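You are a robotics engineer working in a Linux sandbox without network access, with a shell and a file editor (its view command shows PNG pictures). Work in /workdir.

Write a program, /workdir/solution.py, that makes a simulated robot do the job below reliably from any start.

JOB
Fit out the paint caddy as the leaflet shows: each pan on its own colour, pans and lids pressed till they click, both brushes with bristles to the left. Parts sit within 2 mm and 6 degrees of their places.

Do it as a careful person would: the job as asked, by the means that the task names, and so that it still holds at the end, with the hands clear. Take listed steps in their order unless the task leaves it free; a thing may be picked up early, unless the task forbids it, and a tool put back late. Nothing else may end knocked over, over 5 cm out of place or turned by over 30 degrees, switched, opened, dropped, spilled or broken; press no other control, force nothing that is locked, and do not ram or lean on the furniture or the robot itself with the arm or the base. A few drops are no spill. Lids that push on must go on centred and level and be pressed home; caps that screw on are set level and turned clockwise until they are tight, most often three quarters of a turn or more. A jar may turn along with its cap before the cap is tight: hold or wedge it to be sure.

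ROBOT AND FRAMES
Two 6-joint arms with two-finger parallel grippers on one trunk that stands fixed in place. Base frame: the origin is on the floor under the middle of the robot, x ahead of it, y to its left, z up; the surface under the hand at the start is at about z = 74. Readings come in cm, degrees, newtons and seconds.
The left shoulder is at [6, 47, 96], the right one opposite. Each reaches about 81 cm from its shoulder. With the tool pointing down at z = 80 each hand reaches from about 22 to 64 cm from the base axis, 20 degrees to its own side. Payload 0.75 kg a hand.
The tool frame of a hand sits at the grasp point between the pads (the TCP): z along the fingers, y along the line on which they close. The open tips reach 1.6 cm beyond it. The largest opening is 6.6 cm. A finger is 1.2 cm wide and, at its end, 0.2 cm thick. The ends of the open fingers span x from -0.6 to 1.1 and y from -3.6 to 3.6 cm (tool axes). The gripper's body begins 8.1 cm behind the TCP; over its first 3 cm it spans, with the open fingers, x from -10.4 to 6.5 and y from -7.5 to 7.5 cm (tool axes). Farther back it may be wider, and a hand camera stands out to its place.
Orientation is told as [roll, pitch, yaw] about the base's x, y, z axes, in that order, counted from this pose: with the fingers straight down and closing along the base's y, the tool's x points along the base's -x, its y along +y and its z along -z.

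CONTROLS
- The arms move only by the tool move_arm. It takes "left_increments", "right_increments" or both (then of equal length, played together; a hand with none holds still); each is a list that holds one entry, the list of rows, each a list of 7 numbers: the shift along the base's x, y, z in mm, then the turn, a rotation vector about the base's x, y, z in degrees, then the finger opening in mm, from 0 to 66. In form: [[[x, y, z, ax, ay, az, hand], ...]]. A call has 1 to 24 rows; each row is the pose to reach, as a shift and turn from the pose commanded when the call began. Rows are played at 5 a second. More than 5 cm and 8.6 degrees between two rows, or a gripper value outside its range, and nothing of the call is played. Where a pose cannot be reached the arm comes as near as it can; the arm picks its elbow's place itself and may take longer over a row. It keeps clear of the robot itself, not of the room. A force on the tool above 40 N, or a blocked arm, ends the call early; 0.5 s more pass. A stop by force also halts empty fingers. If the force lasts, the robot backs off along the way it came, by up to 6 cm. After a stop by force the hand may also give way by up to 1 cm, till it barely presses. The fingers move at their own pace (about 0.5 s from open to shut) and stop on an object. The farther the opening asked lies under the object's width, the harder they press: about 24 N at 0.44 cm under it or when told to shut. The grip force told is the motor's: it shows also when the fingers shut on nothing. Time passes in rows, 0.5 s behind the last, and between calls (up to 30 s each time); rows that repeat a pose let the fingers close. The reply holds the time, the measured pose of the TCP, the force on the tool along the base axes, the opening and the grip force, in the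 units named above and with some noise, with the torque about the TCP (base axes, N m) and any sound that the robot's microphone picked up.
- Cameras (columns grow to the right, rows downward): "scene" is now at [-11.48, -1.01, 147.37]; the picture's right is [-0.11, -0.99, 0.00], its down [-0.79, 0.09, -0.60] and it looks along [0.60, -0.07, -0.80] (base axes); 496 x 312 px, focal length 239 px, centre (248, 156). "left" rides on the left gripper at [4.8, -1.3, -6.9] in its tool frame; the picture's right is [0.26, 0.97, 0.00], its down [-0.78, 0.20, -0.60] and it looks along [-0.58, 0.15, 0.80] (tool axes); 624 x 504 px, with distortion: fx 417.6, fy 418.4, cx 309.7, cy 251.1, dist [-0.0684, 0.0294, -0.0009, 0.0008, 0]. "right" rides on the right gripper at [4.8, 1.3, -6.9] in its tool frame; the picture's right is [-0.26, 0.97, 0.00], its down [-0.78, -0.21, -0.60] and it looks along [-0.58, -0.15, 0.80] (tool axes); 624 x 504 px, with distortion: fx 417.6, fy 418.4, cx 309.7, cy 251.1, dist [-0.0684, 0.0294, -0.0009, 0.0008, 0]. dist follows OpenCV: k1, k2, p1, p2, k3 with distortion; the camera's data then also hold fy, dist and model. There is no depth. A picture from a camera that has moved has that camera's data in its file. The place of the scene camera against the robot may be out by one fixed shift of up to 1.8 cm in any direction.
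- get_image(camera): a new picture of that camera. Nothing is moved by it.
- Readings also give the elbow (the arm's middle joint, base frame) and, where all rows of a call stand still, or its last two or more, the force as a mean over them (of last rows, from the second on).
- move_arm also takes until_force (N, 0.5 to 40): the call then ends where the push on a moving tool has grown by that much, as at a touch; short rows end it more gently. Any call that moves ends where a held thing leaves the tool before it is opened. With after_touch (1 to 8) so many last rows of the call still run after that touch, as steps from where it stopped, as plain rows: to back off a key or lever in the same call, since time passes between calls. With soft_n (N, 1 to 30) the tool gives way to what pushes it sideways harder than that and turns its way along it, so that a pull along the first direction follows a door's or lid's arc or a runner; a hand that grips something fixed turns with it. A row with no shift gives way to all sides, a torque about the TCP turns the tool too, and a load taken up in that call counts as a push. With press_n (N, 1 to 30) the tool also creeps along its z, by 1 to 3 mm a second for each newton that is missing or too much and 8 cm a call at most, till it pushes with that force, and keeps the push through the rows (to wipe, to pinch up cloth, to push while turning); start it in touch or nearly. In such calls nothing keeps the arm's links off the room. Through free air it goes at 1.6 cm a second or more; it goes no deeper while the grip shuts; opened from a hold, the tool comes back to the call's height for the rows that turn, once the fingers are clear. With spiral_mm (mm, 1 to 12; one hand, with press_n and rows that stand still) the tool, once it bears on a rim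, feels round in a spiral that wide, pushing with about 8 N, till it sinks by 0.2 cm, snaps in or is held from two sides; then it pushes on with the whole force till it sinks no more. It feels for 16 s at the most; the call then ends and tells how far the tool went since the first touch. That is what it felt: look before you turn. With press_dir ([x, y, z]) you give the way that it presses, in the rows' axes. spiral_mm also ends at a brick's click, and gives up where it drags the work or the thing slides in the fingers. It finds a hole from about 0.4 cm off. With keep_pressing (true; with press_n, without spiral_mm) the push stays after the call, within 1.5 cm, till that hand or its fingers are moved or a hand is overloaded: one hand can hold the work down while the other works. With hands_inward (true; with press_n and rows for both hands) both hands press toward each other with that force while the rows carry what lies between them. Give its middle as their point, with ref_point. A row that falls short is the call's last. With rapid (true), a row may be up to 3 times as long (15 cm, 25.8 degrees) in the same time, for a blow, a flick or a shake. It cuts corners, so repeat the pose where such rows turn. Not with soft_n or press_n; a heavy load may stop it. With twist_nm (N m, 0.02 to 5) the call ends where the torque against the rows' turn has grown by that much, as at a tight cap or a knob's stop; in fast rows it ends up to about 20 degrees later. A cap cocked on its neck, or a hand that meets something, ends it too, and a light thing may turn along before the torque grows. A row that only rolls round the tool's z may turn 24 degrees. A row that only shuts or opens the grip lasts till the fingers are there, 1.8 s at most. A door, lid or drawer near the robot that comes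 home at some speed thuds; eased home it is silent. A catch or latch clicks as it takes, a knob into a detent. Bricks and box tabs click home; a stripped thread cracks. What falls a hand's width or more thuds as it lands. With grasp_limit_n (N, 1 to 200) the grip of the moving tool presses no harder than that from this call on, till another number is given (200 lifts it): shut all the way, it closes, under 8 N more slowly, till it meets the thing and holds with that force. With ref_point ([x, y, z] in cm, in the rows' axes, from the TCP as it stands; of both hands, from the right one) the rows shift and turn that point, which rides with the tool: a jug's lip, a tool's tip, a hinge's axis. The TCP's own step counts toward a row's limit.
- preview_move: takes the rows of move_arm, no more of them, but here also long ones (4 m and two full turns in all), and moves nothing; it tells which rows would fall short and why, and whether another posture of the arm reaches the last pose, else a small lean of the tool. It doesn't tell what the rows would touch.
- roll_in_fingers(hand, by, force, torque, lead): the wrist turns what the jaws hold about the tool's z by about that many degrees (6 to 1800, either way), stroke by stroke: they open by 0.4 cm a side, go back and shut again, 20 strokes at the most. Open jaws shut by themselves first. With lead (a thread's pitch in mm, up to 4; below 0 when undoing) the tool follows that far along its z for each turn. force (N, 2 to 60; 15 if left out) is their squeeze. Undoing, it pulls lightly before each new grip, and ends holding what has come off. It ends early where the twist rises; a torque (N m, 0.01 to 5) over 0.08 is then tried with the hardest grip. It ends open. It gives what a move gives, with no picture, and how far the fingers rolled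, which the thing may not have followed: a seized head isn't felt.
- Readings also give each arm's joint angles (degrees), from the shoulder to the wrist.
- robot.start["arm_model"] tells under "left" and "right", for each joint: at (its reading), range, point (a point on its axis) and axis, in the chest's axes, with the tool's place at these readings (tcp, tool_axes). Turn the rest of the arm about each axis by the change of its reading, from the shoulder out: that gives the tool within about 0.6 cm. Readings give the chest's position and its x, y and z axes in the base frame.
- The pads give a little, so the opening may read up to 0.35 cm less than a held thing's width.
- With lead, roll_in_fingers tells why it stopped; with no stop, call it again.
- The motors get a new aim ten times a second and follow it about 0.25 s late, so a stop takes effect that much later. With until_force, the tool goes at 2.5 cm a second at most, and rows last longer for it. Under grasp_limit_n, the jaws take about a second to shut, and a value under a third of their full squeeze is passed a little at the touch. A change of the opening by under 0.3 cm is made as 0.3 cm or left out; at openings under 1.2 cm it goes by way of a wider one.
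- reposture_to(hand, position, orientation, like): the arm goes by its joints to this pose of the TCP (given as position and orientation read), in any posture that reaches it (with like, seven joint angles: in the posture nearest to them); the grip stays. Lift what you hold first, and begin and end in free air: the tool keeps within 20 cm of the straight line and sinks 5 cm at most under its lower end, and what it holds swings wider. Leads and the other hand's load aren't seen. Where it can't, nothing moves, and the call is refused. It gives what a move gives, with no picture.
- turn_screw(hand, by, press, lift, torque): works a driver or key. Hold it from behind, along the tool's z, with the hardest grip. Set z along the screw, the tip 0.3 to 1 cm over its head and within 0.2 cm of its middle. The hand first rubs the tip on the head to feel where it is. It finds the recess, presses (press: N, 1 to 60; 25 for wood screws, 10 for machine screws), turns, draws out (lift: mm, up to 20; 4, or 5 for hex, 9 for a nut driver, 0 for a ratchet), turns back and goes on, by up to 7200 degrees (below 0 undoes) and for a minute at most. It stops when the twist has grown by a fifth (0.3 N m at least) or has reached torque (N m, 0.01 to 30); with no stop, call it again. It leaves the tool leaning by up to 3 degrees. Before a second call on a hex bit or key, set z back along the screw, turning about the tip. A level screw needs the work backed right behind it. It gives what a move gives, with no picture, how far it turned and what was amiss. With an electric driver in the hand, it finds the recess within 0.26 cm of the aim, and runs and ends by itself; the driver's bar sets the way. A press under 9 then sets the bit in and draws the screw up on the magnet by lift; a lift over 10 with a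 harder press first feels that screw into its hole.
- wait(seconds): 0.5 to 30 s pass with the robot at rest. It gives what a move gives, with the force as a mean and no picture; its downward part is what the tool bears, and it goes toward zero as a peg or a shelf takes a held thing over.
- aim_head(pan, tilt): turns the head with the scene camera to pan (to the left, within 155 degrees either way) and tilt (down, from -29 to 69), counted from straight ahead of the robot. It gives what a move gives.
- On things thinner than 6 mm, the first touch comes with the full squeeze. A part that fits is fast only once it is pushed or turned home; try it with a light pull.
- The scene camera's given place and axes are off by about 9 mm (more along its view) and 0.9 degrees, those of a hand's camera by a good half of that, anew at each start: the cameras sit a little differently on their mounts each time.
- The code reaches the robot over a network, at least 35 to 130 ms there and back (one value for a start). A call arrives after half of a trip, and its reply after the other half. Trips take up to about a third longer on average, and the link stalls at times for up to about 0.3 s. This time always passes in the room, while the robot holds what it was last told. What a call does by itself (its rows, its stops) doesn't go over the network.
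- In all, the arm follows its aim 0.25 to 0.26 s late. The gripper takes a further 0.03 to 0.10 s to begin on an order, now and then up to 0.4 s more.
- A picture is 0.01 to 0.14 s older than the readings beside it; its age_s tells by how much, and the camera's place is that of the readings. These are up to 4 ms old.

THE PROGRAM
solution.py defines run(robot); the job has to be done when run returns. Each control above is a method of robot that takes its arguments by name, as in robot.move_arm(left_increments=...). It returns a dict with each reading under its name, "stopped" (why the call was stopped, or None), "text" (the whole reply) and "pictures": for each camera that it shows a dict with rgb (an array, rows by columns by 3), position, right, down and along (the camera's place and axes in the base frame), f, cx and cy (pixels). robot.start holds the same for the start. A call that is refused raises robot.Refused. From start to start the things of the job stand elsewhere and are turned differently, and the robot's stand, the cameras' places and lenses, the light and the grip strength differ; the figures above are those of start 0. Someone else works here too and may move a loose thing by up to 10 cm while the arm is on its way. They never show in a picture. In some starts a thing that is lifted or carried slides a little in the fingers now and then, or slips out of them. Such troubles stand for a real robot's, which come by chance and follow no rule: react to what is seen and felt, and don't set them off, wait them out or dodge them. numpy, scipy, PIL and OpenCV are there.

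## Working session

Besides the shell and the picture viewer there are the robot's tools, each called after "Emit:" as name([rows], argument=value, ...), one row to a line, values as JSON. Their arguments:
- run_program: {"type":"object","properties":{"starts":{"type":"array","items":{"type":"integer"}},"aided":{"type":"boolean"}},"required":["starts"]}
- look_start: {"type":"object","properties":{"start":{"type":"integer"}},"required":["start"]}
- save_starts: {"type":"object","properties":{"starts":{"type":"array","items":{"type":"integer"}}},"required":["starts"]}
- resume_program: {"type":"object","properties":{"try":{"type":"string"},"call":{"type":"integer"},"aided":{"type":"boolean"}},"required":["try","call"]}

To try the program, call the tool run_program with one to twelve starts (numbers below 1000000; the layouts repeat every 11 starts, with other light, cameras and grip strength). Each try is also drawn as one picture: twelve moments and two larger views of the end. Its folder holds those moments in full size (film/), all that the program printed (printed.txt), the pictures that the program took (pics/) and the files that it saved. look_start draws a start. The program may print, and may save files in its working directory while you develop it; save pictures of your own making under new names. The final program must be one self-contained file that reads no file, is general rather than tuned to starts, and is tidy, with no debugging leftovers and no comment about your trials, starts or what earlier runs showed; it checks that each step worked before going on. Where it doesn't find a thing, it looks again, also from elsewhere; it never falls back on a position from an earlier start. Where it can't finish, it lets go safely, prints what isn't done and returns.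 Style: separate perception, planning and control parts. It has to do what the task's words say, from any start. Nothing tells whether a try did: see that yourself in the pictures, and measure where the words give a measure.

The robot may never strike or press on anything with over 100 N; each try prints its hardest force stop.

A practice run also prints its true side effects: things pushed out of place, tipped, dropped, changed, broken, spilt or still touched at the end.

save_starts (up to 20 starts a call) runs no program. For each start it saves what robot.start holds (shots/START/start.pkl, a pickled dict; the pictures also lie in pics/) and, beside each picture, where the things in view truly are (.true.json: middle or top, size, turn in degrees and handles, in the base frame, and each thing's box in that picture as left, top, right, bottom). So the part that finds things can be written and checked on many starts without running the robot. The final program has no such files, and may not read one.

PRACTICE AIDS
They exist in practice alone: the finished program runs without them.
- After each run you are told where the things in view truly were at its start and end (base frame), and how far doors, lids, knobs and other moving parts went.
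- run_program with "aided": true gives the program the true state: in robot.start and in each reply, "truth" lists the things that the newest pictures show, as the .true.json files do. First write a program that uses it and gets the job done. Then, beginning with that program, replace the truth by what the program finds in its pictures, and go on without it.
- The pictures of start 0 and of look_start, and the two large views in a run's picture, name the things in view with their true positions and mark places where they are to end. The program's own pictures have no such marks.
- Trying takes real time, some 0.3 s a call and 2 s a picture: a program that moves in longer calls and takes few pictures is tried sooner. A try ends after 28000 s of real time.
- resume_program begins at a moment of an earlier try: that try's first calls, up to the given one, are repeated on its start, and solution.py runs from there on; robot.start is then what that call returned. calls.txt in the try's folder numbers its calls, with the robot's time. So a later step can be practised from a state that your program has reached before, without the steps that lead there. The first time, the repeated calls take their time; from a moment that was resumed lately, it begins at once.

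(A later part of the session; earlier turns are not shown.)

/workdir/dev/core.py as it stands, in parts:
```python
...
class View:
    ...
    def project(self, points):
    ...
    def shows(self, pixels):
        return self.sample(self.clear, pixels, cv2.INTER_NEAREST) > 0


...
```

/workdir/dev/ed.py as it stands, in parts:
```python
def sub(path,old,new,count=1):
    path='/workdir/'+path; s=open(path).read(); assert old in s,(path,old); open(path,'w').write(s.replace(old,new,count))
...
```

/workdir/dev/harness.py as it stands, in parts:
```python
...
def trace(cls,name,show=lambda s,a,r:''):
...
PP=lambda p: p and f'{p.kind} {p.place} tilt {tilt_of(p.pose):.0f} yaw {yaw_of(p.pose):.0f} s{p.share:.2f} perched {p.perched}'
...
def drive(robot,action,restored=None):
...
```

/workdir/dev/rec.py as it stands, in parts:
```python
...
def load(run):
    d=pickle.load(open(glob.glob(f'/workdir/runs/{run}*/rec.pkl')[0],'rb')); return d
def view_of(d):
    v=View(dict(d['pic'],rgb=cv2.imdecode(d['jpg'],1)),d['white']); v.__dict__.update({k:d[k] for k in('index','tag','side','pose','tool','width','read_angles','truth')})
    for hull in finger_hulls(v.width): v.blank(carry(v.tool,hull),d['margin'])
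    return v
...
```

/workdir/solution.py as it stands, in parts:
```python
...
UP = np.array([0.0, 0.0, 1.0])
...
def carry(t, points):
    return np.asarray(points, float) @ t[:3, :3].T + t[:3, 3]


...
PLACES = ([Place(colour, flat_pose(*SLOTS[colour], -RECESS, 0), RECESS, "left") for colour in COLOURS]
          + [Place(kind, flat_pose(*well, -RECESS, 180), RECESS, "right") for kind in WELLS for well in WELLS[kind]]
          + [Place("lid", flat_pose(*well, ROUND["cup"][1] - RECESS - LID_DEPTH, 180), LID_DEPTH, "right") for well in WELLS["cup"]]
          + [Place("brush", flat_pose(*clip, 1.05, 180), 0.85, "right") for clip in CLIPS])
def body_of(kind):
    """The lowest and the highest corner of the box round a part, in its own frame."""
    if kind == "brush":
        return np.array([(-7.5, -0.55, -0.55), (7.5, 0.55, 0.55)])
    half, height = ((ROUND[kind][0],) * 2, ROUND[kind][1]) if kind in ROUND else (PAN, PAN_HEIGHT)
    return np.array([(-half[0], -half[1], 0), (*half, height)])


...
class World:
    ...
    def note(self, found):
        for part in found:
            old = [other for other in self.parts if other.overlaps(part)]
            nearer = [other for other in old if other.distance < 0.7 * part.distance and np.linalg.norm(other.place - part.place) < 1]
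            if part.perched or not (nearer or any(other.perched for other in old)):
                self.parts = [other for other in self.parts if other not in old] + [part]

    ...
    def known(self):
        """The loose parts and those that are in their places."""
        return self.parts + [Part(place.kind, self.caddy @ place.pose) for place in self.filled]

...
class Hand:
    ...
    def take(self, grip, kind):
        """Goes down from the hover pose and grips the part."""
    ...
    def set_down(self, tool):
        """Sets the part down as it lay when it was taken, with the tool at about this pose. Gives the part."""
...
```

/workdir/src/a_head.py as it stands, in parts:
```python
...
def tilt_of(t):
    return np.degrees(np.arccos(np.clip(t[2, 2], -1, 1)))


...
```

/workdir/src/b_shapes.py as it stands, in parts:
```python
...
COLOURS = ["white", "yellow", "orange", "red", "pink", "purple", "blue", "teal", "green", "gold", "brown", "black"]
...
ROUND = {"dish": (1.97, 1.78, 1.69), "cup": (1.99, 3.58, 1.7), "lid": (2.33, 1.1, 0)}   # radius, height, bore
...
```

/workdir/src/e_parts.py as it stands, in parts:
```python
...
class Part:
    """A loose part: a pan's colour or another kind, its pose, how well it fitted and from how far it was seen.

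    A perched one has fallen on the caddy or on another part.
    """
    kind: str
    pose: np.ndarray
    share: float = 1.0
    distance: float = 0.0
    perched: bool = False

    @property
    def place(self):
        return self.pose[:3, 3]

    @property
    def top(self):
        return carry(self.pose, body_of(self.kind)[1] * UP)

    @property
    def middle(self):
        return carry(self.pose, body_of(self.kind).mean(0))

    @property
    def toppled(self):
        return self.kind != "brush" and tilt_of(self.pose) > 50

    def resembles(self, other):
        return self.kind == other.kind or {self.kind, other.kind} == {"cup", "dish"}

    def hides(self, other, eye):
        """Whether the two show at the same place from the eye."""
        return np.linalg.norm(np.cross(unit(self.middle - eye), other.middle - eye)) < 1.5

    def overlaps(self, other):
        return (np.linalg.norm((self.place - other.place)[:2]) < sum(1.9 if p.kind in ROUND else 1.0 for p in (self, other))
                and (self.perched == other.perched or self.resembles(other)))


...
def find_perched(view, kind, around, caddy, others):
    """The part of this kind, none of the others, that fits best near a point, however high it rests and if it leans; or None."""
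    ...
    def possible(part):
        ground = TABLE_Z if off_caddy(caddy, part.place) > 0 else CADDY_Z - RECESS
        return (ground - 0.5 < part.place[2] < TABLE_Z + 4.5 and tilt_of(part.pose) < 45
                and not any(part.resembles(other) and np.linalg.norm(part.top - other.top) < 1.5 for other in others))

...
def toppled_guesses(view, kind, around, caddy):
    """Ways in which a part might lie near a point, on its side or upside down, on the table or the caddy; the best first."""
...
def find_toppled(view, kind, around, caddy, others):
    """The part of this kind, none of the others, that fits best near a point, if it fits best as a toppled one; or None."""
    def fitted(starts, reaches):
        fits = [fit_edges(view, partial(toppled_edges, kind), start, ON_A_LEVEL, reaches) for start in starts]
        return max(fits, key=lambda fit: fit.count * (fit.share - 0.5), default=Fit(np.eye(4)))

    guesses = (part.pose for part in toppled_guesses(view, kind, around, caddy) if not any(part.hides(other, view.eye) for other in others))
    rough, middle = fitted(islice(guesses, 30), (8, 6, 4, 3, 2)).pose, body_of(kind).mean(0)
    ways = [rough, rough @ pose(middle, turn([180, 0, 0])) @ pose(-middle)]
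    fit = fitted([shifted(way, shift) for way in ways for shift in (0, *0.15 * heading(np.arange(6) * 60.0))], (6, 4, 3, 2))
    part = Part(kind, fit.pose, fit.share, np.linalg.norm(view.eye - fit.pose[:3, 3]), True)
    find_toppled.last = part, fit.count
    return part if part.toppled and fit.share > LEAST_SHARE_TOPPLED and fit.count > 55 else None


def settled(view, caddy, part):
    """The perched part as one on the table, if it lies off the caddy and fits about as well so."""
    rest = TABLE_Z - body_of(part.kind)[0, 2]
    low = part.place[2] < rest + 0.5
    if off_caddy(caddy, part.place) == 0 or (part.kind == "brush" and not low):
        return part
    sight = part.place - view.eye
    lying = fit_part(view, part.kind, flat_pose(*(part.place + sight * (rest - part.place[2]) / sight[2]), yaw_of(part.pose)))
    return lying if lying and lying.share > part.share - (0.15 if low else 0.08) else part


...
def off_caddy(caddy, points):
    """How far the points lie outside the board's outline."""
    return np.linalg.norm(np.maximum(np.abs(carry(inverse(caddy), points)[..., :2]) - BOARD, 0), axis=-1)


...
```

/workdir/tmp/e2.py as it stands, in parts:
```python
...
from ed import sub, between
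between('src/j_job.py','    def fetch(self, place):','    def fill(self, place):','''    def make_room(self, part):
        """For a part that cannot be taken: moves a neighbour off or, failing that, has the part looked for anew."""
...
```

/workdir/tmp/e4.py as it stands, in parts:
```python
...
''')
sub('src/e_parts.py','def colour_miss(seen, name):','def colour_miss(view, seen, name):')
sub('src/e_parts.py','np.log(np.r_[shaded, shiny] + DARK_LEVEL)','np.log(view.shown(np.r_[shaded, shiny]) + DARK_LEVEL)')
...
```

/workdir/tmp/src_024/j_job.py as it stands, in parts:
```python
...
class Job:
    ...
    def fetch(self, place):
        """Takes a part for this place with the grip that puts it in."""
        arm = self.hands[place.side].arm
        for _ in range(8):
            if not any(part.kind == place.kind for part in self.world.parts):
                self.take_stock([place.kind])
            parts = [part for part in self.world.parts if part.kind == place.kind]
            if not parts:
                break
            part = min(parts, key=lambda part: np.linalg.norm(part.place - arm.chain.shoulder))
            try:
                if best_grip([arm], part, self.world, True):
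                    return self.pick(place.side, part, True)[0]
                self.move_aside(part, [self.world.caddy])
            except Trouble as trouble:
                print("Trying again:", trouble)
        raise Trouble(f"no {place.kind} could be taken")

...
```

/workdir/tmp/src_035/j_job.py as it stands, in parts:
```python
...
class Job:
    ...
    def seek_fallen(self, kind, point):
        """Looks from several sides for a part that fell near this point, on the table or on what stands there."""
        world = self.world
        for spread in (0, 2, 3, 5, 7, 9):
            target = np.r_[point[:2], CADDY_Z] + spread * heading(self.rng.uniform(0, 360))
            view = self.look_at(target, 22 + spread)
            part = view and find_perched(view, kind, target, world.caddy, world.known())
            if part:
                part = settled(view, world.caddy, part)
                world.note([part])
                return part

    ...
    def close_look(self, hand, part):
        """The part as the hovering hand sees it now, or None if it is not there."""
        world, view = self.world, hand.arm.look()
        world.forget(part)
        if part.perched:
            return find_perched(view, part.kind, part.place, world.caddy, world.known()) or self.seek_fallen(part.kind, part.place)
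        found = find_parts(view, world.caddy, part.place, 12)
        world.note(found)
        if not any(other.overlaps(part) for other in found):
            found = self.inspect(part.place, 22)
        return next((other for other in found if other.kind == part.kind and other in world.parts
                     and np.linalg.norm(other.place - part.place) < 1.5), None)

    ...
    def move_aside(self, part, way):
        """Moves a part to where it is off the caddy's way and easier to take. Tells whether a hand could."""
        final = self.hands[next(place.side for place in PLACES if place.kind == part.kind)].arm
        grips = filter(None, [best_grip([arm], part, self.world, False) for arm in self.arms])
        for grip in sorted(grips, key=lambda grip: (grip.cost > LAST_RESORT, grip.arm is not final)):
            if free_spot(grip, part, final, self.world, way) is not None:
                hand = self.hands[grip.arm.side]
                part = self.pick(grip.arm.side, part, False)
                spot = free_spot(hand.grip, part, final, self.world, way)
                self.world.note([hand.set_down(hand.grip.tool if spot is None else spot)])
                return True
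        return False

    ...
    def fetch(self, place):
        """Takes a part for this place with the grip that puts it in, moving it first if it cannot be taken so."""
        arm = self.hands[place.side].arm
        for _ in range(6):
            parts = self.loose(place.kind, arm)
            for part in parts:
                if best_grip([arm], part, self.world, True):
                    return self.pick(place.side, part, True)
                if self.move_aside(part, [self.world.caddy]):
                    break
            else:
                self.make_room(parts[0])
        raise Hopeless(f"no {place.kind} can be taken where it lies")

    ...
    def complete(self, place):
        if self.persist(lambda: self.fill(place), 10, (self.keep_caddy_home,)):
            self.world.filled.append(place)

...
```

```bash
cd /workdir && cat tmp/top1.py; cat dev/rec.py; cat dev/ed.py; ls runs | tail -30; cat runs/035_start111/printed.txt; for s in 0 3 8 20; do echo == $s; cat runs/036_start$s/printed.txt; grep CHECKPOINT runs/036_start$s/trace.txt; done; nproc
```

```text
import sys; sys.path.insert(0,'/workdir/dev')
from rec import *
from multiprocessing import Pool
S=pickle.load(open('/workdir/tmp/top.pkl','rb'))
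def one(i):
    s=S[i]; v=view_of(s); kind=s['kind']; e=Part(kind,s['expect']); others=[Part(k,p) for k,p in s['others']]
    if not v.shows(v.project(e.middle)[None])[0]: return None
    find_toppled(v,kind,s['target'],s['caddy'],others); p,n=find_toppled.last
    u=find_perched(v,kind,s['target'],s['caddy'],others)
    ang=np.degrees(np.arccos(np.clip(p.pose[:3,2]@e.pose[:3,2],-1,1))); d=np.linalg.norm(p.middle-e.middle)
    tr=[np.linalg.norm(p.middle-t['centre']) for t in s['truth'] if kind_of(t)==kind]
    eye=carry(inverse(e.pose),v.eye)
    return f"{'pan' if kind in COLOURS[1:] else kind} {s['label']} {p.share:.2f} n{n} d{d:.1f} t{min(tr,default=9):.2f} a{ang:.0f} sl{eye[2]/np.hypot(*eye[:2]):.1f} up{u.share if u else 0:.2f} #{i}"+('' if d<2.2 and ang<20 else ' XXX')
if __name__=='__main__':
    ids=[i for i,s in enumerate(S) if s['kind'] in ROUND or i%3==1]
    with Pool(2) as P: R=P.map(one,ids,2)
    for r in sorted(filter(None,R)): print(r)
"""dev only: logging robot wrapper, view store, checkpoints"""
import sys,time,pickle,json,glob,os; sys.path.insert(0,'/workdir/dev')
import core
from core import *
cv2.setNumThreads(1)
np.set_printoptions(precision=2,suppress=True,linewidth=220)
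def extra(o): return [x for x in o['text'].split('\n') if x and not x.startswith(('t:','left_','right_','chest','head','left joints','right joints'))]
class Rec:
    now=None
    def __init__(s,robot,first=0): s.r=robot; s.start=robot.start; s.Refused=robot.Refused; s.log=[]; s.views=[]; s.n=first; s.tag=''; s.known={}; s.last=robot.start; Rec.now=s; s.note(robot.start)
    def note(s,o):
        if 'truth' in o: s.truth=o['truth']
        for t in o.get('truth',[]): s.known[(t['name'],round(t['centre'][0]),round(t['centre'][1]))]=t
    def __getattr__(s,n):
        if n.startswith('__') or n=='truth': raise AttributeError(n)
        def f(**kw):
            t=time.time(); o=getattr(s.r,n)(**kw); s.n+=1; s.note(o); s.last=o
            s.log.append((s.n,n,kw,{k:v for k,v in o.items() if k!='pictures'},time.time()-t)); 
            if n=='get_image': s.pic=o['pictures'][kw['camera']]
            return o
        return f
    def save(s,**more): pickle.dump(dict(log=s.log,views=s.views,known=list(s.known.values()),start={k:v for k,v in s.start.items() if k!='pictures'},**more),open('rec.pkl','wb'))
_look=Arm.look
def look(self):
    v=_look(self); r=Rec.now
    if r:
        v.index=r.n
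        r.views.append(dict(index=r.n,tag=r.tag,side=self.side,pose=v.pose,tool=v.tool,width=self.width,white=self.white,read_angles=self.read_angles,margin=self.finger_margin,truth=r.last.get('truth'),
            pic={k:x for k,x in r.pic.items() if k!='rgb'},jpg=cv2.imencode('.png',r.pic['rgb'])[1]))
    return v
Arm.look=look
def load(run):
    d=pickle.load(open(glob.glob(f'/workdir/runs/{run}*/rec.pkl')[0],'rb')); return d
def view_of(d):
    v=View(dict(d['pic'],rgb=cv2.imdecode(d['jpg'],1)),d['white']); v.__dict__.update({k:d[k] for k in('index','tag','side','pose','tool','width','read_angles','truth')})
    for hull in finger_hulls(v.width): v.blank(carry(v.tool,hull),d['margin'])
    return v
def kind_of(t):
    n=t['name']
    return 'lid' if 'lid' in n else 'cup' if 'cup' in n else 'dish' if 'dish' in n else 'brush' if 'brush' in n else n.split()[0] if 'pan' in n else 'caddy' if 'caddy' in n else None
def sub(path,old,new,count=1):
    path='/workdir/'+path; s=open(path).read(); assert old in s,(path,old); open(path,'w').write(s.replace(old,new,count))
def between(path,start,end,new):
    path='/workdir/'+path; s=open(path).read(); a=s.index(start); b=len(s) if end is None else s.index(end,a); open(path,'w').write(s[:a]+new+s[b:])
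033_start92
033_start93
033_start94
033_start95
033_start96
033_start97
033_start98
033_start99
034_start10
034_start2
034_start4
034_start6
034_start7
034_start8
035_start103
035_start104
035_start105
035_start106
035_start107
035_start108
035_start109
035_start110
035_start111
035_start112
035_start113
035_start114
036_start0
036_start20
036_start3
036_start8
Trying again: a part is not where it was
Trying again: the right arm was stopped in row 14 (right hand): the held thing left the tool; the commanded pose is now the measured one
Trying again: the fingers did not close on the cup
Trying again: the fingers did not close on the cup
Trying again: the fingers did not close on the cup
Trying again: the fingers did not close on the cup
Trying again: the fingers did not close on the cup
Trying again: the fingers did not close on the cup
Trying again: a part is not where it was
Trying again: a part is not where it was
Not done: cup, lid
== 0
Trying again: the fingers did not close on the red
Trying again: a part is not where it was
side cup [ 48.   -25.5   75.99] 90 [([48.1, -24.6, 76.0], [73.2, 78.8], 90, 88.0)]
side cup [ 46.5  -42.    75.99] 90 [([46.5, -41.5, 76.0], [73.3, 78.7], 90, 68.0)]
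over cup [ 48.   -42.    75.79] 180 [([48.3, -41.5, 75.8], [74.0, 77.6], 180, 132.0)]
side dish [ 45.   -34.5   75.97] 90 [([45.1, -33.3, 76.0], [73.6, 78.3], 90, 80.0)]
side dish [ 52.5 -48.   75.9] 90 [([52.8, -48.1, 76.0], [74.0, 78.0], 90, 123.0)]
cannot again dish
side white [48. 33. 75.] 90 [([47.1, 33.8, 75.0], [74.0, 76.0], 90, 132.0)]
over white [48.   33.   74.75] 180 [([47.5, 33.6, 74.8], [74.0, 75.5], 180, -48.0)]
end brown [42.  49.5 75.6] 90 []
side red [42.  37.5 75. ] 90 [([41.0, 38.2, 75.0], [74.0, 76.0], 90, 136.0)]
over red [42.   37.5  74.75] 180 [([41.5, 37.9, 74.8], [74.0, 75.5], 180, -44.0)]
side green [46.5 25.5 75. ] 90 [([45.9, 26.2, 75.0], [74.0, 76.0], 90, 121.0)]
over green [46.5  25.5  74.75] 180 [([46.0, 26.0, 74.8], [74.0, 75.5], 180, -58.0)]
side orange [51.  19.5 75. ] 90 [([50.3, 20.4, 75.0], [74.0, 76.0], 90, 119.0)]
cannot again orange
side purple [37.5 25.5 75. ] 90 [([36.7, 25.8, 75.0], [74.0, 76.0], 90, 176.0)]
side teal [57. 42. 75.] 90 [([56.1, 42.7, 75.0], [74.0, 76.0], 90, -35.0)]
Not done: white, yellow, orange, red, pink, purple, blue, teal, green, gold, brown, black, dish, dish, cup, cup, lid, lid, brush, brush
[73] CHECKPOINT stock 73
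[140] CHECKPOINT home 140
[140] CHECKPOINT ready 140
[428] CHECKPOINT toppled 428
== 3
side cup [ 39.   -25.5   75.99] 90 [([38.2, -25.9, 76.0], [73.3, 78.7], 90, 154.0)]
side cup [ 46.5  -30.    75.99] 90 [([45.6, -30.5, 76.0], [73.4, 78.6], 90, -36.0)]
over cup [ 46.5  -30.    75.79] 180 [([46.4, -30.0, 75.8], [74.0, 77.6], 180, -56.0)]
side dish [ 39.   -34.5   75.97] 90 [([38.0, -35.8, 76.0], [73.8, 78.2], 90, 81.0)]
side dish [ 57.   -36.    75.97] 90 [([55.8, -35.5, 76.0], [73.2, 78.8], 90, 133.0)]
cannot again dish
side white [55.5 54.  75. ] 90 [([55.1, 54.1, 75.0], [74.0, 76.0], 90, -22.0)]
cannot again white
end yellow [42.  49.5 75.6] 90 [([41.4, 49.7, 75.6], [74.0, 77.2], 90, -116.0)]
side black [49.5 46.5 75. ] 90 [([49.0, 46.6, 75.0], [74.0, 76.0], 90, -150.0)]
over black [49.5  46.5  74.75] 180 []
side teal [55.5 42.  75. ] 90 [([54.9, 42.3, 75.0], [74.0, 76.0], 90, -35.0)]
cannot again teal
side purple [37.5 28.5 75. ] 90 [([37.0, 28.8, 75.0], [74.0, 76.0], 90, -61.0)]
over purple [37.5  27.   74.75] 180 [([37.2, 27.1, 74.8], [74.0, 75.5], 180, 117.0)]
side green [40.5 34.5 75. ] 90 [([40.0, 34.7, 75.0], [74.0, 76.0], 90, 130.0)]
gold TROUBLE a part is not where it was
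Not done: white, yellow, orange, red, pink, purple, blue, teal, green, gold, brown, black, dish, dish, cup, cup, lid, lid, brush, brush
[68] CHECKPOINT stock 68
[107] CHECKPOINT home 107
[107] CHECKPOINT ready 107
[361] CHECKPOINT toppled 361
== 8
Trying again: the fingers did not close on the red
Trying again: a part is not where it was
side cup [ 49.5  -30.    75.99] 90 [([49.0, -29.4, 76.0], [73.5, 78.5], 90, -38.0)]
side cup [ 33.   -21.    75.98] 90 [([32.1, -21.3, 76.0], [73.5, 78.5], 90, 105.0)]
over cup [ 34.5  -21.    75.79] 180 [([33.6, -20.4, 75.8], [74.0, 77.6], 180, 117.0)]
side dish [ 51.   -21.    75.97] 90 [([50.6, -21.0, 76.0], [73.8, 78.2], 90, 87.0)]
side dish [ 40.5  -30.    75.97] 90 [([40.2, -29.5, 76.0], [73.7, 78.3], 90, -94.0)]
over dish [ 40.5  -30.    74.89] 180 [([40.6, -29.5, 74.9], [74.0, 75.8], 180, -13.0)]
side white [48. 42. 75.] 90 [([46.7, 42.6, 75.0], [74.0, 76.0], 90, 24.0)]
over white [48.   42.   74.75] 180 [([47.2, 42.7, 74.8], [74.0, 75.5], 180, -156.0)]
orange TROUBLE the left arm cannot reach [54.  31.4 78.4]
side brown [43.5 48.  75. ] 90 []
over brown [43.5  48.   74.75] 180 []
cannot teal
gold TROUBLE the left arm cannot reach [53.9 31.3 77.1]
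black TROUBLE the left arm did not get to [53.3 37.6 82.5]
side yellow [43.5 33.  75. ] 90 [([42.3, 33.8, 75.0], [74.0, 76.0], 90, 130.0)]
Not done: white, yellow, orange, red, pink, purple, blue, teal, green, gold, brown, black, dish, dish, cup, cup, lid, lid, brush, brush
[73] CHECKPOINT stock 73
[124] CHECKPOINT home 124
[124] CHECKPOINT ready 124
[356] CHECKPOINT toppled 356
== 20
side cup [ 52.5  -33.    75.99] 90 [([51.7, -33.1, 76.0], [73.7, 78.3], 90, 78.0)]
side cup [ 42.   -48.    75.99] 90 [([40.8, -47.2, 76.0], [73.7, 78.4], 90, -59.0)]
over cup [ 43.5  -46.5   75.79] 180 [([43.5, -46.3, 75.8], [74.0, 77.6], 180, -74.0)]
side dish [ 40.5  -39.    75.97] 90 [([39.7, -39.0, 76.0], [73.5, 78.5], 90, 74.0)]
side dish [ 36.   -28.5   75.97] 90 [([35.1, -28.0, 76.0], [73.6, 78.4], 90, -89.0)]
over dish [ 37.5  -28.5   74.89] 180 [([37.0, -28.5, 74.9], [74.0, 75.8], 180, -88.0)]
side white [45.  40.5 75. ] 90 [([44.2, 40.5, 75.0], [74.0, 76.0], 90, 140.0)]
over white [45.   40.5  74.75] 180 [([44.4, 40.5, 74.8], [74.0, 75.5], 180, -40.0)]
end blue [37.5 25.5 75.6] 90 [([36.7, 25.8, 75.6], [74.0, 77.2], 90, -154.0)]
cannot purple
side gold [49.5 16.5 75. ] 90 []
cannot again gold
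side yellow [48.  34.5 75. ] 90 [([47.6, 34.5, 75.0], [74.0, 76.0], 90, 136.0)]
over yellow [48.   34.5  74.75] 180 [([47.4, 34.3, 74.8], [74.0, 75.5], 180, -49.0)]
cannot orange
side red [51. 27. 75.] 90 [([50.1, 27.3, 75.0], [74.0, 76.0], 90, -54.0)]
Not done: white, yellow, orange, red, pink, purple, blue, teal, green, gold, brown, black, dish, dish, cup, cup, lid, lid, brush, brush
[75] CHECKPOINT stock 75
[135] CHECKPOINT home 135
[135] CHECKPOINT ready 135
[382] CHECKPOINT toppled 382
2
```

```bash
cd /workdir && cat > tmp/top2.py <<'EOF'
import sys; sys.path.insert(0,'/workdir/dev')
from rec import *
from multiprocessing import Pool
S=pickle.load(open('/workdir/tmp/top.pkl','rb'))
def cases():
    rng=np.random.default_rng(0); out=[]
    for i,s in enumerate(S):
        v=view_of(s); others=[Part(k,p) for k,p in s['others']]; e=Part(s['kind'],s['expect'])
        for j,o in enumerate(others):
            if o.kind in('lid','brush') or o.toppled: continue
            if np.linalg.norm((o.place-s['target'])[:2])<8 and v.shows(v.project(o.middle)[None])[0]: out.append((i,j,o.kind))
    rng.shuffle(out); res=[]; cnt={}
    for i,j,k in out:
        c=k if k in ROUND or k=='white' else 'pan'
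        if cnt.get(c,0)<(14 if c!='pan' else 20): cnt[c]=cnt.get(c,0)+1; res.append((int(i),int(j),k))
    for i in rng.permutation(len(S))[:50]: res.append((int(i),-1,rng.choice(['cup','dish','white','cup','dish']+COLOURS[1::2]+['brown','black'])))
    return res
def one(c):
    i,j,kind=c; s=S[i]; v=view_of(s); others=[Part(k,p) for k,p in s['others']]+[Part(s['kind'],s['expect'])]
    e=others.pop(j) if j>=0 else None
    find_toppled(v,kind,s['target'],s['caddy'],others); p,n=find_toppled.last
    u=find_perched(v,kind,s['target'],s['caddy'],others)
    near=min(others,key=lambda o:np.linalg.norm(o.middle-p.middle))
    return f"{'UP' if e else 'ABSENT'} {kind} top {p.share:.2f} n{n} tilt{tilt_of(p.pose):.0f} d{np.linalg.norm(p.middle-e.middle) if e else 0:.1f} r{np.linalg.norm((p.middle-s['target'])[:2]):.0f} near {near.kind} {np.linalg.norm(near.middle-p.middle):.1f} offc {off_caddy(s['caddy'],p.middle):.1f} | up {u.share if u else 0:.2f} d{np.linalg.norm(u.middle-e.middle) if u and e else 0:.1f} #{i}"
if __name__=='__main__':
    with Pool(2) as P: R=P.map(one,cases(),2)
    for r in sorted(filter(None,R)): print(r)
EOF
python3 - <<'EOF'
import sys; sys.path.insert(0,'/workdir/dev')
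from ed import *
sub('src/e_parts.py',"and not any(part.resembles(other) and np.linalg.norm(part.top - other.top) < 1.5 for other in others))","and not any(part.resembles(other) and part.hides(other, view.eye) for other in others))")
EOF
grep -n "\.top\b" src/*.py; ./build.sh; time python3 tmp/top2.py
```

```text
ABSENT black top 0.30 n43 tilt90 d0.0 r6 near cup 1.9 offc 28.6 | up 0.00 d0.0 #5
ABSENT black top 0.32 n111 tilt90 d0.0 r10 near white 2.8 offc 18.5 | up 0.00 d0.0 #40
ABSENT black top 0.37 n93 tilt90 d0.0 r4 near purple 2.3 offc 18.4 | up 0.00 d0.0 #103
ABSENT black top 0.39 n114 tilt90 d0.0 r2 near cup 3.1 offc 33.8 | up 0.00 d0.0 #71
ABSENT black top 0.42 n117 tilt90 d0.0 r14 near cup 3.5 offc 10.3 | up 0.00 d0.0 #114
ABSENT black top 0.49 n87 tilt91 d0.0 r9 near red 2.2 offc 15.8 | up 0.00 d0.0 #161
ABSENT black top 0.53 n93 tilt90 d0.0 r8 near yellow 1.8 offc 13.2 | up 0.00 d0.0 #195
ABSENT black top 0.70 n93 tilt89 d0.0 r2 near teal 1.1 offc 27.6 | up 0.00 d0.0 #150
ABSENT black top 0.81 n105 tilt90 d0.0 r7 near green 6.9 offc 13.0 | up 0.00 d0.0 #206
ABSENT brown top 0.41 n111 tilt90 d0.0 r5 near yellow 2.6 offc 15.4 | up 0.00 d0.0 #107
ABSENT cup top 0.31 n78 tilt90 d0.0 r4 near brown 1.8 offc 22.7 | up 0.00 d0.0 #140
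ABSENT cup top 0.38 n130 tilt91 d0.0 r12 near yellow 8.6 offc 17.0 | up 0.00 d0.0 #199
ABSENT cup top 0.39 n90 tilt89 d0.0 r8 near red 1.9 offc 13.9 | up 0.00 d0.0 #106
ABSENT cup top 0.44 n80 tilt90 d0.0 r12 near cup 12.7 offc 40.6 | up 0.00 d0.0 #70
ABSENT cup top 0.48 n105 tilt88 d0.0 r7 near cup 4.1 offc 20.5 | up 0.00 d0.0 #185
ABSENT cup top 0.50 n105 tilt89 d0.0 r12 near purple 10.7 offc 0.4 | up 0.00 d0.0 #155
ABSENT cup top 0.51 n71 tilt89 d0.0 r13 near dish 19.1 offc 45.5 | up 0.00 d0.0 #128
ABSENT cup top 0.61 n105 tilt89 d0.0 r11 near purple 11.9 offc 0.0 | up 0.00 d0.0 #41
ABSENT cup top 0.67 n52 tilt89 d0.0 r7 near teal 3.4 offc 30.2 | up 0.00 d0.0 #59
ABSENT dish top 0.32 n62 tilt90 d0.0 r6 near black 2.3 offc 30.6 | up 0.00 d0.0 #148
ABSENT dish top 0.44 n73 tilt90 d0.0 r6 near pink 3.5 offc 23.3 | up 0.00 d0.0 #20
ABSENT dish top 0.48 n62 tilt89 d0.0 r13 near teal 1.7 offc 22.9 | up 0.00 d0.0 #36
ABSENT dish top 0.48 n86 tilt90 d0.0 r3 near cup 1.7 offc 18.6 | up 0.00 d0.0 #116
ABSENT dish top 0.61 n87 tilt90 d0.0 r13 near brown 15.2 offc 46.4 | up 0.00 d0.0 #31
ABSENT dish top 0.71 n112 tilt91 d0.0 r3 near cup 1.9 offc 8.5 | up 0.00 d0.0 #169
ABSENT gold top 0.38 n80 tilt90 d0.0 r6 near green 2.0 offc 15.6 | up 0.00 d0.0 #158
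ABSENT gold top 0.41 n78 tilt90 d0.0 r11 near purple 4.0 offc 18.8 | up 0.00 d0.0 #84
ABSENT gold top 0.42 n72 tilt90 d0.0 r5 near red 2.9 offc 16.4 | up 0.00 d0.0 #162
ABSENT gold top 0.45 n111 tilt90 d0.0 r6 near brown 2.4 offc 29.8 | up 0.00 d0.0 #39
ABSENT purple top 0.27 n93 tilt90 d0.0 r6 near teal 8.7 offc 30.6 | up 0.00 d0.0 #56
ABSENT purple top 0.40 n111 tilt90 d0.0 r2 near dish 2.4 offc 22.7 | up 0.00 d0.0 #7
ABSENT purple top 0.41 n111 tilt89 d0.0 r6 near brown 2.3 offc 31.4 | up 0.00 d0.0 #90
ABSENT red top 0.33 n110 tilt90 d0.0 r9 near cup 2.1 offc 30.4 | up 0.00 d0.0 #17
ABSENT red top 0.39 n93 tilt91 d0.0 r5 near gold 2.5 offc 16.2 | up 0.00 d0.0 #34
ABSENT red top 0.42 n111 tilt90 d0.0 r11 near cup 2.1 offc 11.1 | up 0.00 d0.0 #115
ABSENT red top 0.42 n78 tilt180 d0.0 r6 near dish 5.0 offc 19.9 | up 0.00 d0.0 #78
ABSENT red top 0.49 n84 tilt180 d0.0 r15 near green 10.4 offc 0.0 | up 0.00 d0.0 #47
ABSENT red top 0.62 n117 tilt180 d0.0 r9 near cup 12.1 offc 0.0 | up 0.00 d0.0 #168
ABSENT teal top 0.24 n72 tilt90 d0.0 r3 near white 2.7 offc 34.9 | up 0.00 d0.0 #132
ABSENT teal top 0.32 n72 tilt90 d0.0 r5 near yellow 7.5 offc 13.7 | up 0.00 d0.0 #205
ABSENT teal top 0.36 n72 tilt90 d0.0 r4 near white 3.4 offc 13.4 | up 0.00 d0.0 #44
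ABSENT teal top 0.43 n109 tilt180 d0.0 r5 near green 3.0 offc 11.5 | up 0.00 d0.0 #101
ABSENT teal top 0.43 n111 tilt90 d0.0 r3 near white 1.8 offc 15.1 | up 0.00 d0.0 #38
ABSENT white top 0.29 n41 tilt90 d0.0 r5 near white 3.0 offc 40.5 | up 0.00 d0.0 #134
ABSENT white top 0.53 n51 tilt90 d0.0 r3 near cup 2.6 offc 34.8 | up 0.00 d0.0 #75
ABSENT white top 0.59 n51 tilt90 d0.0 r7 near cup 3.0 offc 20.8 | up 0.73 d0.0 #178
ABSENT white top 0.62 n69 tilt90 d0.0 r13 near dish 2.7 offc 27.3 | up 0.63 d0.0 #119
ABSENT white top 0.67 n69 tilt90 d0.0 r8 near cup 1.7 offc 11.3 | up 0.00 d0.0 #0
ABSENT yellow top 0.40 n93 tilt90 d0.0 r7 near blue 1.8 offc 19.9 | up 0.00 d0.0 #149
ABSENT yellow top 0.49 n75 tilt89 d0.0 r6 near red 1.7 offc 21.8 | up 0.00 d0.0 #33
UP black top 0.21 n72 tilt90 d11.7 r10 near teal 2.3 offc 22.6 | up 1.00 d0.5 #23
UP black top 0.85 n134 tilt0 d0.1 r4 near pink 5.7 offc 27.2 | up 1.00 d0.3 #190
UP black top 0.90 n118 tilt0 d0.1 r8 near blue 6.9 offc 15.3 | up 1.00 d0.1 #85
UP blue top 0.90 n134 tilt1 d0.3 r6 near red 6.1 offc 19.7 | up 1.00 d0.4 #150
UP blue top 0.90 n134 tilt1 d0.3 r7 near red 6.1 offc 19.7 | up 1.00 d0.3 #149
UP brown top 0.68 n85 tilt0 d0.2 r7 near white 6.9 offc 29.3 | up 0.98 d0.2 #87
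UP dish top 0.43 n60 tilt90 d2.4 r2 near cup 7.0 offc 34.3 | up 0.75 d0.1 #5
UP dish top 0.85 n112 tilt0 d0.1 r3 near cup 8.4 offc 20.6 | up 0.79 d0.1 #7
UP dish top 0.86 n112 tilt0 d0.1 r3 near cup 8.6 offc 17.2 | up 0.85 d0.1 #167
UP dish top 0.89 n91 tilt1 d0.0 r5 near cup 9.6 offc 28.4 | up 0.91 d0.1 #66
UP dish top 0.91 n112 tilt0 d0.1 r8 near cup 6.2 offc 20.6 | up 0.83 d0.2 #1
UP dish top 0.92 n85 tilt1 d0.1 r7 near cup 6.1 offc 20.7 | up 0.85 d0.2 #2
UP dish top 0.95 n112 tilt0 d0.0 r6 near cup 8.6 offc 17.2 | up 0.93 d0.6 #175
UP dish top 0.98 n112 tilt0 d0.1 r3 near cup 6.2 offc 20.7 | up 1.00 d0.1 #0
UP dish top 0.99 n112 tilt0 d0.0 r5 near cup 8.3 offc 20.6 | up 0.94 d1.5 #6
UP dish top 0.99 n112 tilt0 d0.0 r7 near cup 8.3 offc 20.6 | up 0.94 d0.7 #11
UP dish top 1.00 n112 tilt0 d0.0 r5 near cup 10.0 offc 28.4 | up 0.92 d0.0 #68
UP gold top 0.81 n104 tilt1 d0.3 r7 near red 7.9 offc 15.6 | up 0.00 d0.0 #35
UP green top 0.85 n110 tilt0 d0.2 r5 near white 7.9 offc 8.6 | up 1.00 d0.3 #23
UP green top 0.89 n134 tilt0 d0.1 r5 near blue 6.8 offc 9.2 | up 1.00 d0.1 #111
UP orange top 0.79 n134 tilt0 d0.1 r7 near black 7.3 offc 12.4 | up 1.00 d0.4 #46
UP pink top 0.81 n131 tilt0 d0.1 r6 near teal 8.6 offc 26.5 | up 1.00 d0.1 #28
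UP pink top 0.87 n134 tilt0 d0.1 r7 near purple 7.6 offc 24.7 | up 0.98 d0.1 #106
UP pink top 0.87 n134 tilt1 d0.1 r7 near purple 7.5 offc 24.6 | up 1.00 d0.3 #85
UP pink top 0.90 n134 tilt0 d0.0 r6 near purple 7.5 offc 24.6 | up 1.00 d0.2 #105
UP purple top 0.85 n134 tilt0 d0.1 r2 near green 8.3 offc 7.8 | up 1.00 d0.2 #41
UP teal top 0.77 n134 tilt0 d0.1 r8 near white 7.7 offc 22.2 | up 1.00 d0.2 #22
UP teal top 0.80 n134 tilt0 d0.1 r7 near white 7.7 offc 22.2 | up 1.00 d0.3 #26
UP yellow top 0.74 n93 tilt179 d0.4 r6 near purple 8.7 offc 16.0 | up 1.00 d0.3 #24
UP yellow top 0.88 n134 tilt1 d0.1 r6 near red 7.8 offc 14.9 | up 1.00 d0.3 #195
UP yellow top 0.92 n134 tilt1 d0.1 r4 near red 7.8 offc 14.9 | up 1.00 d0.1 #191
real	3m3.876s
user	5m52.165s
sys	0m0.654s
```

```bash
cd /workdir && python3 - <<'EOF'
import sys; sys.path.insert(0,'/workdir/dev')
from ed import *
sub('src/e_parts.py','''    @property
    def top(self):
        return carry(self.pose, body_of(self.kind)[1] * UP)

''','')
sub('src/e_parts.py','''    find_toppled.last = part, fit.count
''','')
sub('src/e_parts.py','''def settled(view, caddy, part):''','''def find_fallen(view, kind, around, caddy, others):
    """The part of this kind, none of the others, that has come to rest near a point, whichever way up; or None."""
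    finders = (find_perched,) if kind in ("lid", "brush") else (find_perched, find_toppled)
    found = filter(None, [finder(view, kind, around, caddy, others) for finder in finders])
    return max(found, key=lambda part: part.share, default=None)


def settled(view, caddy, part):''')
sub('src/e_parts.py','''    """The perched part as one on the table, if it lies off the caddy and fits about as well so."""''','''    """The perched part as one on the table, if it stands off the caddy and fits about as well so."""''')
sub('src/e_parts.py','''    if off_caddy(caddy, part.place) == 0 or (part.kind == "brush" and not low):''','''    if part.toppled or off_caddy(caddy, part.place) == 0 or (part.kind == "brush" and not low):''')
sub('src/e_parts.py','''    A perched one has fallen on the caddy or on another part.''','''    A perched one has fallen on the caddy or on another part, or has toppled.''')
sub('src/e_parts.py','''        return (np.linalg.norm((self.place - other.place)[:2]) <''','''        return (np.linalg.norm((self.middle - other.middle)[:2]) <''')
sub('src/e_parts.py','''    guesses = (part.pose for part in toppled_guesses(view, kind, around, caddy) if not any(part.hides(other, view.eye) for other in others))
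''','''    guesses = (part.pose for part in toppled_guesses(view, kind, around, caddy)
               if not any(part.hides(other, view.eye) for other in others))
''')
sub('src/j_job.py','''view and find_perched(view, kind, target''','''view and find_fallen(view, kind, target''')
sub('src/j_job.py','''            return find_perched(view, part.kind, part.place, world.caddy, world.known()) or self.seek_fallen(part.kind, part.place)''','''            return find_fallen(view, part.kind, part.place, world.caddy, world.known()) or self.seek_fallen(part.kind, part.place)''')
sub('src/j_job.py','''                self.world.note([hand.set_down(hand.grip.tool if spot is None else spot)])
                return True''','''                left = hand.set_down(hand.grip.tool if spot is None else spot)
                if part.toppled:
                    self.last_left[part.kind] = left.middle
                    self.seek_fallen(part.kind, left.middle)
                else:
                    self.world.note([left])
                return True''')
sub('src/j_job.py','''        """Moves a part to where it is off the caddy's way and easier to take. Tells whether a hand could."""''','''        """Moves a part to where it is off the caddy's way and easier to take, rolling a toppled one. Tells whether a hand could."""''')
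sub('src/j_job.py','''        for _ in range(6):
            parts = self.loose''','''        for _ in range(8):
            parts = self.loose''')
EOF
./build.sh
cat > dev/driver_right.py <<'EOF'
import sys; sys.path.insert(0,'/workdir/dev')
from harness import *
trace(Job,'move_aside',lambda s,a,r:f'{PP(a[0])} {r}')
trace(Job,'make_room',lambda s,a,r:f'{PP(a[0])}')
def act(job):
    w=job.world
    tk={p.kind for p in w.parts if p.toppled}
    for place in PLACES:
        if place.kind in tk: job.complete(place)
def run(robot):
    def t(s): return max(a.reply['t'] for a in pickle.load(open(f'/workdir/runs/036_start{s}/ck_toppled.pkl','rb'))[1].arms)
    s=min((0,3,8,20),key=lambda s:abs(t(s)-robot.start['t'])); print(s,t(s),robot.start['t'])
    drive(robot,act,(f'036_start{s}','toppled'))
EOF
cp dev/driver_right.py solution.py
```

```text
(no output)
```

Emit:
resume_program(try="036_start0", call=428, aided=true)

```text
start 0: the program ran to its end; ended at 2388 s after 827 calls; force stops 5, the hardest at 47 N; side effects: none; picture: runs/037_start0/film.png
truly, at the start (base frame, cm): paint caddy middle [47.9, -3.4, 75.6], turned -95.0 degrees; steel water cup middle [47.0, -39.5, 75.8], turned -2.0 degrees; china mixing dish middle [48.0, -33.5, 74.9], turned 165.0 degrees; pocket brush middle [70.2, -23.7, 76.0], turned -178.0 degrees; steel water cup middle [48.1, -24.9, 75.8], turned 90.0 degrees; china mixing dish middle [53.0, -48.3, 74.9], turned 135.0 degrees; pocket brush middle [74.5, -23.5, 76.0], turned -178.0 degrees; white paint pan middle [46.8, 34.5, 74.8], turned -165.0 degrees; yellow paint pan middle [34.7, 33.8, 74.8], turned 124.0 degrees; orange paint pan middle [55.4, 21.3, 74.8], turned -80.0 degrees; red paint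 pan middle [47.8, 18.9, 74.8], turned 125.0 degrees; pink paint pan middle [48.4, 43.7, 74.8], turned -109.0 degrees; purple paint pan middle [37.7, 25.8, 74.8], turned 96.0 degrees; blue paint pan middle [63.0, 24.0, 74.8], turned -102.0 degrees; teal paint pan middle [54.1, 37.1, 74.8], turned 131.0 degrees; green paint pan middle [40.9, 20.0, 74.8], turned -86.0 degrees
truly, at the end (base frame, cm): paint caddy middle [32.8, 2.8, 75.6], turned -90.0 degrees; steel water cup middle [38.6, -3.5, 77.1], turned 78.0 degrees; china mixing dish middle [31.1, -3.6, 76.2], turned 142.0 degrees; pocket brush middle [70.2, -23.7, 76.0], turned -178.0 degrees; steel water cup middle [38.6, -9.4, 77.1], turned 73.0 degrees; china mixing dish middle [31.1, -9.4, 76.2], turned -165.0 degrees; pocket brush middle [74.5, -23.5, 76.0], turned -178.0 degrees; white paint pan middle [38.7, 16.1, 76.1], turned -90.0 degrees; yellow paint pan middle [34.7, 33.8, 74.8], turned 124.0 degrees; orange paint pan middle [38.7, 10.3, 76.1], turned 91.0 degrees; red paint pan middle [41.5, 37.9, 74.8], turned -44.0 degrees; pink paint pan middle [48.4, 43.7, 74.8], turned -109.0 degrees; purple paint pan middle [38.7, 1.6, 76.1], turned 90.0 degrees; blue paint pan middle [63.0, 24.0, 74.8], turned -102.0 degrees; teal paint pan middle [32.7, 13.2, 76.1], turned -90.0 degrees; green paint pan middle [32.7, 10.3, 76.1], turned 90.0 degrees
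0 767.6 767.7
Trying again: the left arm cannot reach [53.4 28.9 79.8]
Trying again: a part is not where it was
Giving up: no red shows anywhere
Trying again: the left arm cannot reach [54.9 33.6 79.9]
Trying again: the right arm cannot reach [ 56.9 -49.8  80.2]
Trying again: the right arm was stopped in row 6 (right hand): the held thing left the tool; the commanded pose is now the measured one
Trying again: the right arm cannot reach [ 52.  -27.5  80.1]
Not done: white, yellow, red, pink, blue, gold, black, lid, lid, brush, brush
```

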